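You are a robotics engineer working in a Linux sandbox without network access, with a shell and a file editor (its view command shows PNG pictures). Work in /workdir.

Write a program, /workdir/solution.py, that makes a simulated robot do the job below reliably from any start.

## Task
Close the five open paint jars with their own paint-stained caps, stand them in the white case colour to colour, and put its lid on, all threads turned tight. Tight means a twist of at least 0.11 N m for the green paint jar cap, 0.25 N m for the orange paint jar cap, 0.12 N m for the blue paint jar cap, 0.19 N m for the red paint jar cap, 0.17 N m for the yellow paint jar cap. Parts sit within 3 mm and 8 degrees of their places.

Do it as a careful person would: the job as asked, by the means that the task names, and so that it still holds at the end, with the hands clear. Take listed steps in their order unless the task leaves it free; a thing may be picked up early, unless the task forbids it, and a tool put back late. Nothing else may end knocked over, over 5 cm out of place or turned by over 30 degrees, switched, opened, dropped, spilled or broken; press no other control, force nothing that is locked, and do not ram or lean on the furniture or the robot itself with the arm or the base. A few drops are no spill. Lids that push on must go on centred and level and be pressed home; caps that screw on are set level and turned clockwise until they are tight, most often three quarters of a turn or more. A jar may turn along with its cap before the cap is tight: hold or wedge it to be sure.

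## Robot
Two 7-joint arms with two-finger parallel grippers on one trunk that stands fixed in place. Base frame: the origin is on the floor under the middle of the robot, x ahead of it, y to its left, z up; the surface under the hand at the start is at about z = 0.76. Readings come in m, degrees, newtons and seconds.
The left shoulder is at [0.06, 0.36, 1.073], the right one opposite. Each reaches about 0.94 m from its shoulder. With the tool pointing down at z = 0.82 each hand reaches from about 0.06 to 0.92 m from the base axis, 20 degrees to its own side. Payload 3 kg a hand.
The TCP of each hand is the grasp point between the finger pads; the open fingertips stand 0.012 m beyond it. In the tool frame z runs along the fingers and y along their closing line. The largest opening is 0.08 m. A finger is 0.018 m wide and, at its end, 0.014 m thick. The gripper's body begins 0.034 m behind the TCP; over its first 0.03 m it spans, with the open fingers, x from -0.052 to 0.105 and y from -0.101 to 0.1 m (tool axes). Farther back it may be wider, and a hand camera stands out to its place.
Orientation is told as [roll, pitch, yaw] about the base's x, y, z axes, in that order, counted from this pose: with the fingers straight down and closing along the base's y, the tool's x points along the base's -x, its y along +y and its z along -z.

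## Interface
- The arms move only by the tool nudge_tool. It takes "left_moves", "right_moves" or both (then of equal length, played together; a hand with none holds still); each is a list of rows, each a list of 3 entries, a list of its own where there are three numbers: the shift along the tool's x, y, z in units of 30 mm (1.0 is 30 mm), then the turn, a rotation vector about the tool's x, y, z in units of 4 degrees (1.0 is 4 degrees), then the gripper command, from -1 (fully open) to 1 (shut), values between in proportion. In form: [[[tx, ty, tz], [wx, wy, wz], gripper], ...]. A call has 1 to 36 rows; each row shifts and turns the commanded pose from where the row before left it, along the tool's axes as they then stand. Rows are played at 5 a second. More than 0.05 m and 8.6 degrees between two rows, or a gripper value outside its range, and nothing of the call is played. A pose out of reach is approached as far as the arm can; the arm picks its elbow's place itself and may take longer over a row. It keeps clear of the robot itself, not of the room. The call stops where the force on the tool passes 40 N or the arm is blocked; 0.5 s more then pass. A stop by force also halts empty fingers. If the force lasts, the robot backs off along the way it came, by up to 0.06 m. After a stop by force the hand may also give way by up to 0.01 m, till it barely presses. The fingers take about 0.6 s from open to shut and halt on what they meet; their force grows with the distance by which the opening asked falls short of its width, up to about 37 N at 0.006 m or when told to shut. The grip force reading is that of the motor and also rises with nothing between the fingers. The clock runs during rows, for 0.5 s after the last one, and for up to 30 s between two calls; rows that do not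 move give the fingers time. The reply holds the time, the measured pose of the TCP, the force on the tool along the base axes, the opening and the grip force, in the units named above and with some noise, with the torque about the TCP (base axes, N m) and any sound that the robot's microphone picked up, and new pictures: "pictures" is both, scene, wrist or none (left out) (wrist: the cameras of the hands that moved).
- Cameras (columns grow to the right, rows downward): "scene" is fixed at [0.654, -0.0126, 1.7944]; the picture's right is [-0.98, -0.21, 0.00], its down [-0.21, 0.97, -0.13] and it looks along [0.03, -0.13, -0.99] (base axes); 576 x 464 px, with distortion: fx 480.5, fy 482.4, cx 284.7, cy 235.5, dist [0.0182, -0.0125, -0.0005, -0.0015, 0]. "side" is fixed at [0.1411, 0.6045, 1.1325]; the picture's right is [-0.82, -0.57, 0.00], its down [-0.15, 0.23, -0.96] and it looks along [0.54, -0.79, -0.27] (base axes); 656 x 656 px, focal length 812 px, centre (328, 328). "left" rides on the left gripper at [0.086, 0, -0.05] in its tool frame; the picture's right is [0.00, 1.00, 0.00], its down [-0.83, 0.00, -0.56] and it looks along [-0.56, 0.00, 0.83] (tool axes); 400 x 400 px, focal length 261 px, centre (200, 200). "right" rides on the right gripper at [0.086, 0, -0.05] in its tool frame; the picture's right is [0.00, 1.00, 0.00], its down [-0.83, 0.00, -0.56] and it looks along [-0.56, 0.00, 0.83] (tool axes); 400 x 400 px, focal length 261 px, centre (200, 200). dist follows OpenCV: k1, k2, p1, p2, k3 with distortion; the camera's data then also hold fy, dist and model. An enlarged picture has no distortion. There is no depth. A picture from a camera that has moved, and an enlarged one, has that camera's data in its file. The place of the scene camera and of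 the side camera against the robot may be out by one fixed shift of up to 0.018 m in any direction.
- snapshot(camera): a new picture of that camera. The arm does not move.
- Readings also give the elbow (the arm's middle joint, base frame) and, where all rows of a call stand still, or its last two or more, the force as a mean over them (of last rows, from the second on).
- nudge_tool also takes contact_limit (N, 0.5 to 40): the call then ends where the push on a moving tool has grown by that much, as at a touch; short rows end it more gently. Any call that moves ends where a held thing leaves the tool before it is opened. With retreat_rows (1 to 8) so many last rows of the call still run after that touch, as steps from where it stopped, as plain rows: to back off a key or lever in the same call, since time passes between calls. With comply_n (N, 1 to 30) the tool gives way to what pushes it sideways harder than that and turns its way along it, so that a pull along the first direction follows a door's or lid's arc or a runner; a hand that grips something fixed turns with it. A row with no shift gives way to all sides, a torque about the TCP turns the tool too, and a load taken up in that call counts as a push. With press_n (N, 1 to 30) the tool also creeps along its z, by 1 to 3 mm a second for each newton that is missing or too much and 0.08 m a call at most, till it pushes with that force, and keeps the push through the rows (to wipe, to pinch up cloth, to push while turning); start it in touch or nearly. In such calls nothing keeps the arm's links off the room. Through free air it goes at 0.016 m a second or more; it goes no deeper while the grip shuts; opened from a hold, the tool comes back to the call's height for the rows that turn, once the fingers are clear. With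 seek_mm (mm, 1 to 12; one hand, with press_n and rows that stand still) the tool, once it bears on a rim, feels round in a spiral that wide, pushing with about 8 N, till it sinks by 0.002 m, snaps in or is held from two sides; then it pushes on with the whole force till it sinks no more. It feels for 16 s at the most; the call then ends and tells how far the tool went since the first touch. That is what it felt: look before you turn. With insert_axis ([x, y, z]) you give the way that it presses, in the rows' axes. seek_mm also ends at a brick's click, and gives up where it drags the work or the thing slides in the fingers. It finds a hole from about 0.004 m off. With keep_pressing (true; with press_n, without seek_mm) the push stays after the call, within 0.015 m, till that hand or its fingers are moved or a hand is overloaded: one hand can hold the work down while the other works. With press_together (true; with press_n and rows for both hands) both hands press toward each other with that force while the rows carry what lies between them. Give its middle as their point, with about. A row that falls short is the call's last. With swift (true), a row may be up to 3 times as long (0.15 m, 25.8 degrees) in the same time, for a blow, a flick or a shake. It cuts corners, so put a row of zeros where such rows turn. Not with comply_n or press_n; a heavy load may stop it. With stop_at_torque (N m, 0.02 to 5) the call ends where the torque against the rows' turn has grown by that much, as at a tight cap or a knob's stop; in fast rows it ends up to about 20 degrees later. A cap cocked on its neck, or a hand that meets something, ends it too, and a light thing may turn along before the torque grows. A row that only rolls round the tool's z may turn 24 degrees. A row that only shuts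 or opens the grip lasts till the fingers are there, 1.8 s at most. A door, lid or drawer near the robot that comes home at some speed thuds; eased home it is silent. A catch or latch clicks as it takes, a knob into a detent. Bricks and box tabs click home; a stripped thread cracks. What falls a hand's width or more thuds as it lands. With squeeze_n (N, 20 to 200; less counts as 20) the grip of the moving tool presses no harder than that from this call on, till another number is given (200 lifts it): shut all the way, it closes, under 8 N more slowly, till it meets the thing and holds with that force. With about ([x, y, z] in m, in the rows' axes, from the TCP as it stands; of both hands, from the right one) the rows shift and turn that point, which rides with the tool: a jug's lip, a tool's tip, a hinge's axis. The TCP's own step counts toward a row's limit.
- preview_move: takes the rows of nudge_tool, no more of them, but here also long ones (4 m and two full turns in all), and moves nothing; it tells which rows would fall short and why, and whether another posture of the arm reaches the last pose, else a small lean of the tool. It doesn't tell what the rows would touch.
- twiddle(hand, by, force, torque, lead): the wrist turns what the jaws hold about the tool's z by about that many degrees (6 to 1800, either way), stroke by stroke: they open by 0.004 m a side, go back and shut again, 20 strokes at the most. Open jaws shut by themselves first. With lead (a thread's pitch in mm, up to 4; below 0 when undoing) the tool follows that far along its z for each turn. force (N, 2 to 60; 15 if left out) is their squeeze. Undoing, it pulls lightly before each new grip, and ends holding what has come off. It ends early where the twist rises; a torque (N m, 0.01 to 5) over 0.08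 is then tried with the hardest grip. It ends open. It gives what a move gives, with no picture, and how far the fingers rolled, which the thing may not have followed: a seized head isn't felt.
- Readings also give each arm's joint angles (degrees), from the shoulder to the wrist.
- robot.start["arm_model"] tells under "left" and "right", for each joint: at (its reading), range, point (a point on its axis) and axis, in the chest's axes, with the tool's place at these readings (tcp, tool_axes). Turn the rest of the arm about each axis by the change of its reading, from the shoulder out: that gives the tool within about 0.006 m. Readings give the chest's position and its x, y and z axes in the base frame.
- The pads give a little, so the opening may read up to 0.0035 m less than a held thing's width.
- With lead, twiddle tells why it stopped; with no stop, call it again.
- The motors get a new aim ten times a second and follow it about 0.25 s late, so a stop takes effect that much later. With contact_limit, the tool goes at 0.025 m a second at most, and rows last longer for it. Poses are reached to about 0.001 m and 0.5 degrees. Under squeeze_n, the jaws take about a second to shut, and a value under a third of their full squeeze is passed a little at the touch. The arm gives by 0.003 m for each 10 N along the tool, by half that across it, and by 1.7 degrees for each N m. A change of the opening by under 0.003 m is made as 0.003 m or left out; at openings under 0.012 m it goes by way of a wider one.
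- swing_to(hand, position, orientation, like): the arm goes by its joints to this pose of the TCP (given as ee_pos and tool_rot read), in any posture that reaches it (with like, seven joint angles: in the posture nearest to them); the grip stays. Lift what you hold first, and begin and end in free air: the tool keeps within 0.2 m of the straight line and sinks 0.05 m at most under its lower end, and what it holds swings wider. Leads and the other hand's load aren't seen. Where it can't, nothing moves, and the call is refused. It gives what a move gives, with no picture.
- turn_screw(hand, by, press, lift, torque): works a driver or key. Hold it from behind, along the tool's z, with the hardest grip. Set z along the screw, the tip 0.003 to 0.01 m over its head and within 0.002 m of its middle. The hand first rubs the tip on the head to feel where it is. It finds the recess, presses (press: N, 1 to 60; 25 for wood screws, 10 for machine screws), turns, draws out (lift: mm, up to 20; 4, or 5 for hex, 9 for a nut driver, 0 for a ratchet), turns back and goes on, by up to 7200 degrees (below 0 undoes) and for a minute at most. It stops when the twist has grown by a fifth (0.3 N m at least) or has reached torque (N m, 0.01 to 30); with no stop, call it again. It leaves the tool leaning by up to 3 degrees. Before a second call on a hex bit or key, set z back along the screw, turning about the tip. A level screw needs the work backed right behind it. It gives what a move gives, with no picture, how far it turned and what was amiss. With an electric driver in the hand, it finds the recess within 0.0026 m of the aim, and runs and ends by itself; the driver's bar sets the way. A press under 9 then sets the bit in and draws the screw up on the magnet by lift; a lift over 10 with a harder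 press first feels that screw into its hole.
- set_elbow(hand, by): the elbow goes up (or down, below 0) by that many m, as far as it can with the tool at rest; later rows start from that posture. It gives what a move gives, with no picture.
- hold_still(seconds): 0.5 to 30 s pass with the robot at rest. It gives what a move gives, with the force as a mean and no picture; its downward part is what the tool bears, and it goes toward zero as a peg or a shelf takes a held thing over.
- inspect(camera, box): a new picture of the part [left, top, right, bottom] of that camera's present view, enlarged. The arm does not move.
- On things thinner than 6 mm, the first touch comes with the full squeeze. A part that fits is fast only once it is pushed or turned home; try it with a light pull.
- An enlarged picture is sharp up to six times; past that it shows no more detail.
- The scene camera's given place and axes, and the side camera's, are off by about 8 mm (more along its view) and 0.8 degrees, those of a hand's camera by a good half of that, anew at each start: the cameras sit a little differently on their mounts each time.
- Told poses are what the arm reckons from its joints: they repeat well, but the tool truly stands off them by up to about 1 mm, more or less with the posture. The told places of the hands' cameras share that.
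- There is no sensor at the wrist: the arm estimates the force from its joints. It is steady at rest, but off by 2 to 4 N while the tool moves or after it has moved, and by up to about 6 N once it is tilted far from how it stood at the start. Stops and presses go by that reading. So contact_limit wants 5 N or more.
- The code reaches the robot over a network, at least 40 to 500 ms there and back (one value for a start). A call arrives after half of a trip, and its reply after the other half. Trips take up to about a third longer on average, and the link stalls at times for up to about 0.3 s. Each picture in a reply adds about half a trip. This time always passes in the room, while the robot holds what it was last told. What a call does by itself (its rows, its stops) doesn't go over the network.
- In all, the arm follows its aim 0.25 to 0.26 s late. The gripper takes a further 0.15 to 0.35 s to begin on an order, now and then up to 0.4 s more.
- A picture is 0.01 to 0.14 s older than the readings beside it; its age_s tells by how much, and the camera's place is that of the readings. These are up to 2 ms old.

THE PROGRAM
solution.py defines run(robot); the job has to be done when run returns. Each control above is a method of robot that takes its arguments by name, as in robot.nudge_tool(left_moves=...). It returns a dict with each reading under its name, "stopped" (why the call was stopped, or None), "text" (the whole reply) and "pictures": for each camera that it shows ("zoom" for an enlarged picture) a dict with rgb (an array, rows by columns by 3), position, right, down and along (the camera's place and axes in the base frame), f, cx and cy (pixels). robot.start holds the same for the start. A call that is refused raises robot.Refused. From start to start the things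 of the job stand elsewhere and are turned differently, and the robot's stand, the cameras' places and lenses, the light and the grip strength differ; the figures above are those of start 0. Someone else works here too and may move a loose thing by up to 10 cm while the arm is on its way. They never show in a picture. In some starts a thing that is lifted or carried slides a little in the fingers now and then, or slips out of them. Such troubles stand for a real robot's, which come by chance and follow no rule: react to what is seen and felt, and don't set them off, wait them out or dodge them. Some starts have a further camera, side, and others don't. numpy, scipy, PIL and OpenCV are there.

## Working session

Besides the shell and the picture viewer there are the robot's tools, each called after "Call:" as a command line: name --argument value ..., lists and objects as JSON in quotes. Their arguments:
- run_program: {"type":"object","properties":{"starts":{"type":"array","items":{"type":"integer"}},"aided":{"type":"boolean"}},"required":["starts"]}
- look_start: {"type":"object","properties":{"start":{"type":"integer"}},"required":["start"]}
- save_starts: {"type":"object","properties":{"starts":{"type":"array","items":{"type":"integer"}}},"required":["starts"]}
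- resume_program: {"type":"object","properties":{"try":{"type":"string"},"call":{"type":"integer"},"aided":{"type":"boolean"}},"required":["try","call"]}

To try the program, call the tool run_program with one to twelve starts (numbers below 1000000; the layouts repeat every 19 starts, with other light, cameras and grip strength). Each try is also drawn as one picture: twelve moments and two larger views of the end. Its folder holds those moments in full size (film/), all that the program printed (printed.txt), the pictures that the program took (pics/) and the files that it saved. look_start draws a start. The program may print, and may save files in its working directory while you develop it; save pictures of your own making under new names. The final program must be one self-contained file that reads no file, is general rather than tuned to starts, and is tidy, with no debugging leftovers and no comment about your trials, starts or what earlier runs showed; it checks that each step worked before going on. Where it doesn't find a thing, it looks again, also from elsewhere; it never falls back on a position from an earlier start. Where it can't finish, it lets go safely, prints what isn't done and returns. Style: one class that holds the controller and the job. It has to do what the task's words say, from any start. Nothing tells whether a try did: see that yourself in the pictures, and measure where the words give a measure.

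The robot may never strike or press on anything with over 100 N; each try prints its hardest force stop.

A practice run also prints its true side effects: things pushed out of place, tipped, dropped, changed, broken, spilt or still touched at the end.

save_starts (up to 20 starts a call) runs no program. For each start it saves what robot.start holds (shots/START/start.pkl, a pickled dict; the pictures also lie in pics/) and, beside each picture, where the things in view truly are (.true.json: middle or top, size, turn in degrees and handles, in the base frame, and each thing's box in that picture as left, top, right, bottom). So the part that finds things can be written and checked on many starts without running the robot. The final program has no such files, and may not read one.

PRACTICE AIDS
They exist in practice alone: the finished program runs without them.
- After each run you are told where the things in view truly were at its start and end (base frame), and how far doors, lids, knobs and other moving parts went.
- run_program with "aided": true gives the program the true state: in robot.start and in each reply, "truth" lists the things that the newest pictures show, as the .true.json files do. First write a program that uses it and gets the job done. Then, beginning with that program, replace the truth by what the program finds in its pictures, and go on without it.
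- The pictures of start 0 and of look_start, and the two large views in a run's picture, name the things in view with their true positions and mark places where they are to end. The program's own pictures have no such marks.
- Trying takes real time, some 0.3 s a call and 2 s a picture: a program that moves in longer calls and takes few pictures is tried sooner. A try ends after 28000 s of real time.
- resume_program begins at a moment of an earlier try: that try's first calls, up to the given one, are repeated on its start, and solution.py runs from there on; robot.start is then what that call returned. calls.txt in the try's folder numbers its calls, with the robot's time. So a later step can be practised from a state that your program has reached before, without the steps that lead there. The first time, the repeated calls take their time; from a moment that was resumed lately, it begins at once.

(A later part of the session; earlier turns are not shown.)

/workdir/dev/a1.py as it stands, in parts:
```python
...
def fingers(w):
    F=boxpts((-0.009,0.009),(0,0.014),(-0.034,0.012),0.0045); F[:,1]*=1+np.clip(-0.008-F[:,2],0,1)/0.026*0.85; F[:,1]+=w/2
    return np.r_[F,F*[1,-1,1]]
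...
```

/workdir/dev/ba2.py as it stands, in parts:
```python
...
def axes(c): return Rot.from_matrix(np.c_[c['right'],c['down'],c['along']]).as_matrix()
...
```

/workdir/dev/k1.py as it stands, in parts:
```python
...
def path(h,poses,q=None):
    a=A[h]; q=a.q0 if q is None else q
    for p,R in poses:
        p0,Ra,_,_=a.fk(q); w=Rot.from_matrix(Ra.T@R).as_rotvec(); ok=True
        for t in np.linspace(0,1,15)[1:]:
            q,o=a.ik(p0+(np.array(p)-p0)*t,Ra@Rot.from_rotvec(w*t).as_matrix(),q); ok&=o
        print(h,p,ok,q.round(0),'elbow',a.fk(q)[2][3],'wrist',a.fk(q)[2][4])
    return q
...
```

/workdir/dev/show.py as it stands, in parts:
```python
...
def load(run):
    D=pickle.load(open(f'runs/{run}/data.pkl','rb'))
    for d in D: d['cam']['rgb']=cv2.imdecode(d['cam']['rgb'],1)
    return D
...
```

View /workdir/dev/v.png

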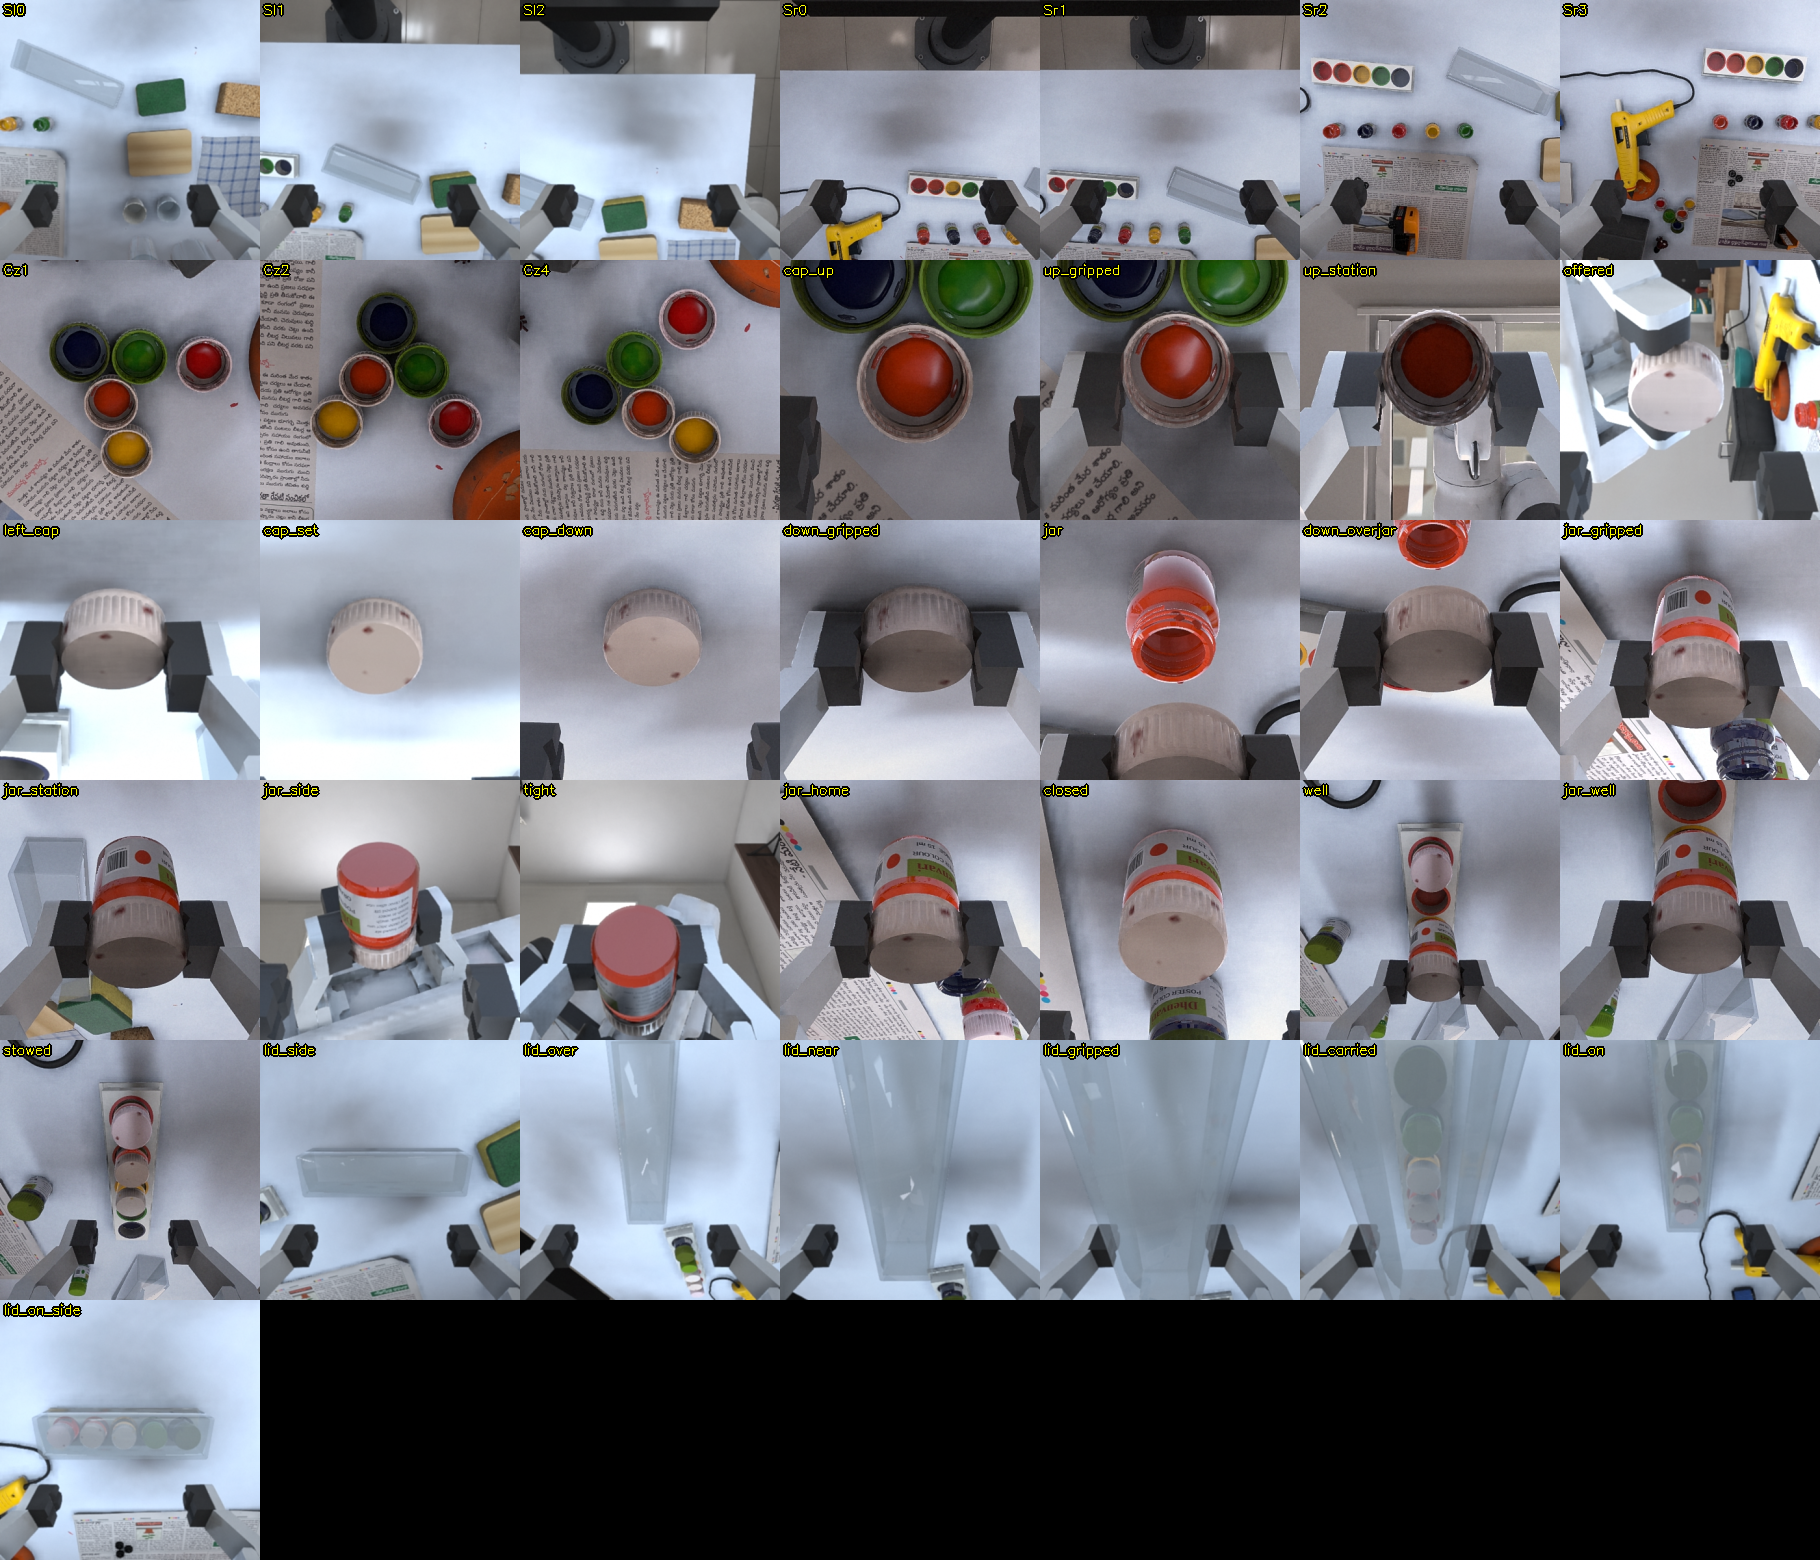

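```bash
cd /workdir; cat > dev/vis.py <<'E'
import itertools
from types import SimpleNamespace

import cv2
import numpy as np
from scipy import ndimage
from scipy.optimize import linear_sum_assignment
from scipy.spatial.transform import Rotation

TABLE = 0.76
UP = np.array([0.0, 0.0, 1.0])
TOOL_DOWN = np.diag([-1.0, 1.0, -1.0])
LENS = np.array([0.086, 0.0, -0.05])
LENS_AXES = Rotation.from_euler("xyz", [-34.2, 0, 90], degrees=True).as_matrix()
PAD = dict(tip=0.0100, back=0.0095, centre=(0.0425, 0.0))


def turn(axes, degrees):
    return Rotation.from_euler(axes, degrees, degrees=True).as_matrix()


def down(yaw=0.0, tilt=0.0):
    """Orientation of a hand that points down; a positive tilt raises its camera."""
    return turn("yz", [tilt, yaw]) @ TOOL_DOWN


def wrap(angle, period=360):
    return (angle + period / 2) % period - period / 2


def at(place, z):
    return np.array([place[0], place[1], z])


def project(view, points):
    d = (points - view.origin) @ view.axes
    return view.centre + view.f * d[..., :2] / np.maximum(d[..., 2:], 1e-3)


def sample(image, uv):
    """Values of an image at pixel places of shape (rows, columns, 2); zero outside."""
    return cv2.remap(image, uv.astype(np.float32), None, cv2.INTER_LINEAR)


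def thin_edges(rgb, blur):
    """Colour edges one pixel wide, as vectors of twice their angle that are at most 1 long."""
    r, g, b = np.moveaxis(np.log(cv2.GaussianBlur(rgb.astype(np.float32), (0, 0), blur) + 25), -1, 0)
    image = np.dstack([(r + g + b) / 3, 1.3 * (r - g), 1.3 * (b - (r + g) / 2)])
    gx, gy = (cv2.Sobel(image, -1, i, 1 - i, scale=blur / 8) for i in (1, 0))
    field = np.dstack([(gx * gx - gy * gy).sum(2), 2 * (gx * gy).sum(2)])
    power = np.linalg.norm(field, axis=2) + 1e-12
    angle = np.arctan2(field[..., 1], field[..., 0]) / 2
    across = np.dstack([np.cos(angle), np.sin(angle)])
    grid = np.dstack(np.meshgrid(np.arange(rgb.shape[1]), np.arange(rgb.shape[0])))
    ridge = (power >= sample(power, grid + across)) & (power > sample(power, grid - across))
    noise = np.clip(25 * np.percentile(power, 25), 0.006 ** 2, 0.02 ** 2)
    return field * (ridge / (power + noise))[..., None].astype(np.float32)


def widen(field, sigma):
    field = cv2.GaussianBlur(field, (0, 0), sigma) * np.float32(2.5 * sigma)
    return field / np.maximum(1, np.linalg.norm(field, axis=2, keepdims=True))


def edges(view, sigma):
    sigma = round(max(sigma, 0.9), 1)
    if sigma not in view.cache:
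        if "thin" not in view.cache:
            view.cache["thin"] = thin_edges(view.rgb, 1.0 if view.f < 500 else 1.4) * view.valid[..., None]
        view.cache[sigma] = widen(view.cache["thin"], sigma)
    return view.cache[sigma]


def segment(a, b, count=20):
    """Outline points of a straight edge: rows of place and direction."""
    a, b = np.array(a, float), np.array(b, float)
    return np.c_[np.linspace(a, b, count), np.tile((b - a) / np.linalg.norm(b - a), (count, 1))]


def arc(radius, z, middle=0.0, half=np.pi, count=48, x=0.0):
    t = middle + np.linspace(-half, half, max(3, int(count * half / np.pi)), endpoint=half < np.pi)
    c, s, o = np.cos(t), np.sin(t), 0 * t
    return np.c_[x + radius * c, radius * s, z + o, -s, c, o]


def drum(eye, radius, low, high, bevel=0.0):
    """What is seen from `eye` of the outline of an upright cylinder."""
    middle = np.arctan2(eye[1], eye[0])
    half = np.arccos(min(1.0, radius / np.hypot(*eye[:2])))
    near, far = (high, low) if eye[2] > (low + high) / 2 else (low, high)
    parts = [arc(radius - bevel, near)]
    if half > 0.5:
        parts.append(arc(radius, far, middle, half))
        for t in (middle - half, middle + half):
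            xy = radius * np.array([np.cos(t), np.sin(t)])
            parts.append(segment(at(xy, low), at(xy, high), max(3, int((high - low) / 0.003))))
    return np.vstack(parts)


def fit(views, outline, p, R, spread, grain=0.0004, frame=None):
    """Lay a model's outline on the pictures' edges.

    outline(eye) gives the outline in the model's axes, as seen from `eye` in those axes. `spread`
    is how far the pose may be out: three shifts (m) and three turns (degrees) in `frame`.
    Returns the place, the axes and the share of the outline that lies on edges."""
    frame = np.eye(3) if frame is None else frame
    spread = np.r_[spread[:3], np.radians(spread[3:])]
    rng = np.random.default_rng(0)
    total, width = np.zeros(6), spread.copy()
    blur = max(grain, spread[:3].max() / 6)
    for stage in range(9):
        terms = []
        for view in views:
            shape = outline((view.origin - p) @ R)
            arm = shape[:, :3] @ R.T
            uv = project(view, p + arm)
            along = project(view, p + arm + 1e-4 * shape[:, 3:] @ R.T) - uv
            angle = 2 * np.arctan2(along[:, 1], along[:, 0])
            steps = [a + 0 * arm for a in frame.T] + [np.cross(a, arm) for a in frame.T]
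            slope = np.array([project(view, p + arm + 1e-4 * s) - uv for s in steps]) / 1e-4
            field = edges(view, blur * view.f / np.linalg.norm(p - view.origin))
            shown = sample(view.valid, uv[None])[0]
            terms.append((field, uv, slope.reshape(6, -1), -np.c_[np.cos(angle), np.sin(angle)], shown.sum()))
        count = max(sum(term[4] for term in terms), 0.3 * sum(len(term[1]) for term in terms))

        def support(moves):
            return sum(np.einsum("knc,nc->k", sample(field, uv + (moves @ slope).reshape(len(moves), -1, 2)), want)
                       for field, uv, slope, want, _ in terms) / count

        if stage == 8:
            return p, R, float(support(np.zeros((1, 6)))[0])
        best = np.zeros(6)
        for _ in range(3):
            moves = best + np.r_[np.zeros((1, 6)), rng.normal(size=(500 if stage else 2500, 6))] * width
            value = support(moves) - 0.01 * (((total + moves) / (spread + 1e-9)) ** 2).sum(1)
            elite = moves[np.argsort(value)[-12:]]
            best = elite[-1]
            width = 0.5 * width + 0.5 * np.minimum(width, np.sqrt(((elite - best) ** 2).mean(0)))
        total += best
        p, R = p + frame @ best[:3], Rotation.from_rotvec(frame @ best[3:]).as_matrix() @ R
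        blur = max(grain, blur * 0.65)
        width = np.maximum(2 * width, spread * 0.3 * 0.6 ** stage)


def finger_corners(width):
    """Corners of the convex pieces of both fingers, in tool axes."""
    pieces = (((-0.001, 0.015, 0.0115), (-0.001, 0.015, -0.008)), ((0.003, 0.016, -0.006), (0.012, 0.028, -0.034)))
    return [np.array([[x, side * (width / 2 + y), z] for *ys, z in piece for y in ys for x in (-0.011, 0.0095)])
            for side in (-1, 1) for piece in pieces]


def make_view(picture, p, mount, width):
    """A hand camera's picture with its true pose, and a mask of what the fingers leave free."""
    told = Rotation.from_matrix(np.c_[picture["right"], picture["down"], picture["along"]]).as_matrix()
    R = told @ LENS_AXES.T
    view = SimpleNamespace(rgb=picture["rgb"], f=picture["f"], origin=p + R @ mount[0], axes=R @ mount[1], p=p, R=R,
                           centre=np.array([picture["cx"], picture["cy"]]) - 0.5, cache={})
    valid = np.ones(view.rgb.shape[:2], np.uint8)
    for corners in finger_corners(width):
        cv2.fillConvexPoly(valid, cv2.convexHull(project(view, p + corners @ R.T).round().astype(np.int32)), 0)
    view.valid = cv2.erode(valid, np.ones((5, 5), np.uint8), borderValue=0).astype(np.float32)
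    return view


def locate_lens(pictures):
    """The camera's true place and axes on the hand, from the dark pads of the open fingers."""
    rgb = np.max([cv2.GaussianBlur(picture["rgb"], (0, 0), 0.5) for picture in pictures], 0)
    view = SimpleNamespace(rgb=rgb, f=pictures[0]["f"], origin=LENS, axes=LENS_AXES, cache={},
                           centre=np.array([pictures[0]["cx"], pictures[0]["cy"]]) - 0.5,
                           valid=np.ones(rgb.shape[:2], np.float32))
    grey = rgb.mean(2).astype(np.float32)
    pad = np.array([[0.009, 0.0425, 0.0], [0.009, -0.0425, 0.0]])
    dark = cv2.GaussianBlur(np.clip(0.6 - grey / np.median(grey), 0, 0.2), (0, 0), 12)
    shifts = np.array(list(itertools.product(*[np.arange(-0.018, 0.018, 0.00075)] * 3)))
    darkness = sample(dark, project(view, pad + shifts[:, None]).reshape(-1, 96, 2)).reshape(-1, 2)
    shift = shifts[darkness.sum(1).argmax()]
    tip, back = PAD['tip'], 0.04 + PAD['back']
    shape = np.vstack([segment(a, b) for s in (-1, 1) for a, b in (
        ((0.009, s * 0.0405, tip), (0.009, s * (back - 0.001), tip)), ((0.009, s * back, -0.003), (0.009, s * back, tip - 0.001)))])
    p, R, support = fit([view], lambda eye: shape, shift, np.eye(3), [0.001, 0.001, 0.001, 0, 0, 0.5], 0.0003, LENS_AXES)
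    return ((LENS - p) @ R, R.T @ LENS_AXES), support, p - shift
E
cat > dev/t1.py <<'E'
import sys,pickle,glob,time; sys.path.insert(0,'dev')
from vis import *
np.set_printoptions(precision=2,suppress=True,linewidth=160)
B=pickle.load(open('dev/ba.pkl','rb')); E=[]
for f in sorted(glob.glob('runs/011_*')):
    data,T=pickle.load(open(f+'/data.pkl','rb'))
    for i,h in enumerate(('right','left')):
        V=[d['cam'] for d in data if d['h']==h and d['tag']!='fing'][:4]; t=time.time()
        (C,A),sup,dp=locate_lens(V); m=B[f][1][i]
        Cb=LENS+LENS_AXES@m[:3]*1e-3; Ab=LENS_AXES@Rotation.from_rotvec(m[3:]*1e-3).as_matrix()
        X=np.array([0.009,0,0.005]); e=(Cb+Ab@(A.T@(X-C))-X)*1000
        if i==0: E.append(e)
        print(f[-7:],h,'sup %.2f'%sup,'refine',dp*1000,'lens',(C-LENS)*1000,'BA-fingers at the pads',e,'%.1fs'%(time.time()-t))
print(np.mean(E,0),np.std(E,0))
E
python dev/t1.py
```

```text
start21 right sup 0.92 refine [2.65 0.29 1.1 ] lens [1.1  0.64 9.4 ] BA-fingers at the pads [-0.65 -0.12  0.48] 0.1s
start21 left sup 0.90 refine [2.49 0.03 2.07] lens [ 5.76 -0.03 -4.32] BA-fingers at the pads [-1.67 -1.12  0.24] 0.1s
start23 right sup 0.83 refine [ 2.6  -0.11  0.9 ] lens [-0.35  3.86  2.1 ] BA-fingers at the pads [-0.28 -0.05 -0.04] 0.1s
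start23 left sup 0.93 refine [2.81 0.09 1.39] lens [-3.56 -1.16  8.36] BA-fingers at the pads [-1.37  3.84  1.29] 0.1s
start24 right sup 0.91 refine [ 2.6  -0.32  0.56] lens [ 0.4  -0.43  3.19] BA-fingers at the pads [-0.82  0.32 -0.52] 0.1s
start24 left sup 0.92 refine [2.84 0.14 1.31] lens [ 6.89  3.24 -9.57] BA-fingers at the pads [-1.98  0.67 -2.27] 0.1s
start27 right sup 0.92 refine [ 2.55 -0.02  1.19] lens [ 0.45 -0.73 -1.94] BA-fingers at the pads [-0.57  0.18  0.31] 0.1s
start27 left sup 0.88 refine [2.69 0.23 0.9 ] lens [ 2.56 -0.25 -9.9 ] BA-fingers at the pads [-3.37  1.36  6.79] 0.1s
start31 right sup 0.95 refine [ 3.06 -0.01  1.04] lens [-0.81 -5.24  1.21] BA-fingers at the pads [-0.4   0.24 -0.4 ] 0.1s
start31 left sup 0.89 refine [ 2.44 -0.16  1.03] lens [-1.69 -1.95  9.48] BA-fingers at the pads [ 1.73  0.26 -3.99] 0.1s
start33 right sup 0.85 refine [2.23 0.22 1.15] lens [ 4.52 -1.15  0.35] BA-fingers at the pads [-0.66  0.28  0.02] 0.1s
start33 left sup 0.90 refine [ 2.81 -0.14  0.74] lens [-4.3  -3.45  4.52] BA-fingers at the pads [ 0.87  0.81 -3.2 ] 0.1s
start37 right sup 0.94 refine [ 2.87 -0.21  1.19] lens [1.63 0.39 3.31] BA-fingers at the pads [-0.58  0.11  0.88] 0.1s
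start37 left sup 0.88 refine [ 2.69 -0.05  1.06] lens [ 1.79 -4.64  1.93] BA-fingers at the pads [-1.1   0.08  1.04] 0.1s
start38 right sup 0.88 refine [ 3.15 -0.3   0.51] lens [-1.65  3.3  -2.01] BA-fingers at the pads [-0.54 -0.43 -0.49] 0.1s
start38 left sup 0.90 refine [2.61 0.01 1.24] lens [1.89 0.74 2.51] BA-fingers at the pads [-3.42  2.44  1.21] 0.1s
[-0.56  0.07  0.03] [0.15 0.24 0.47]
```

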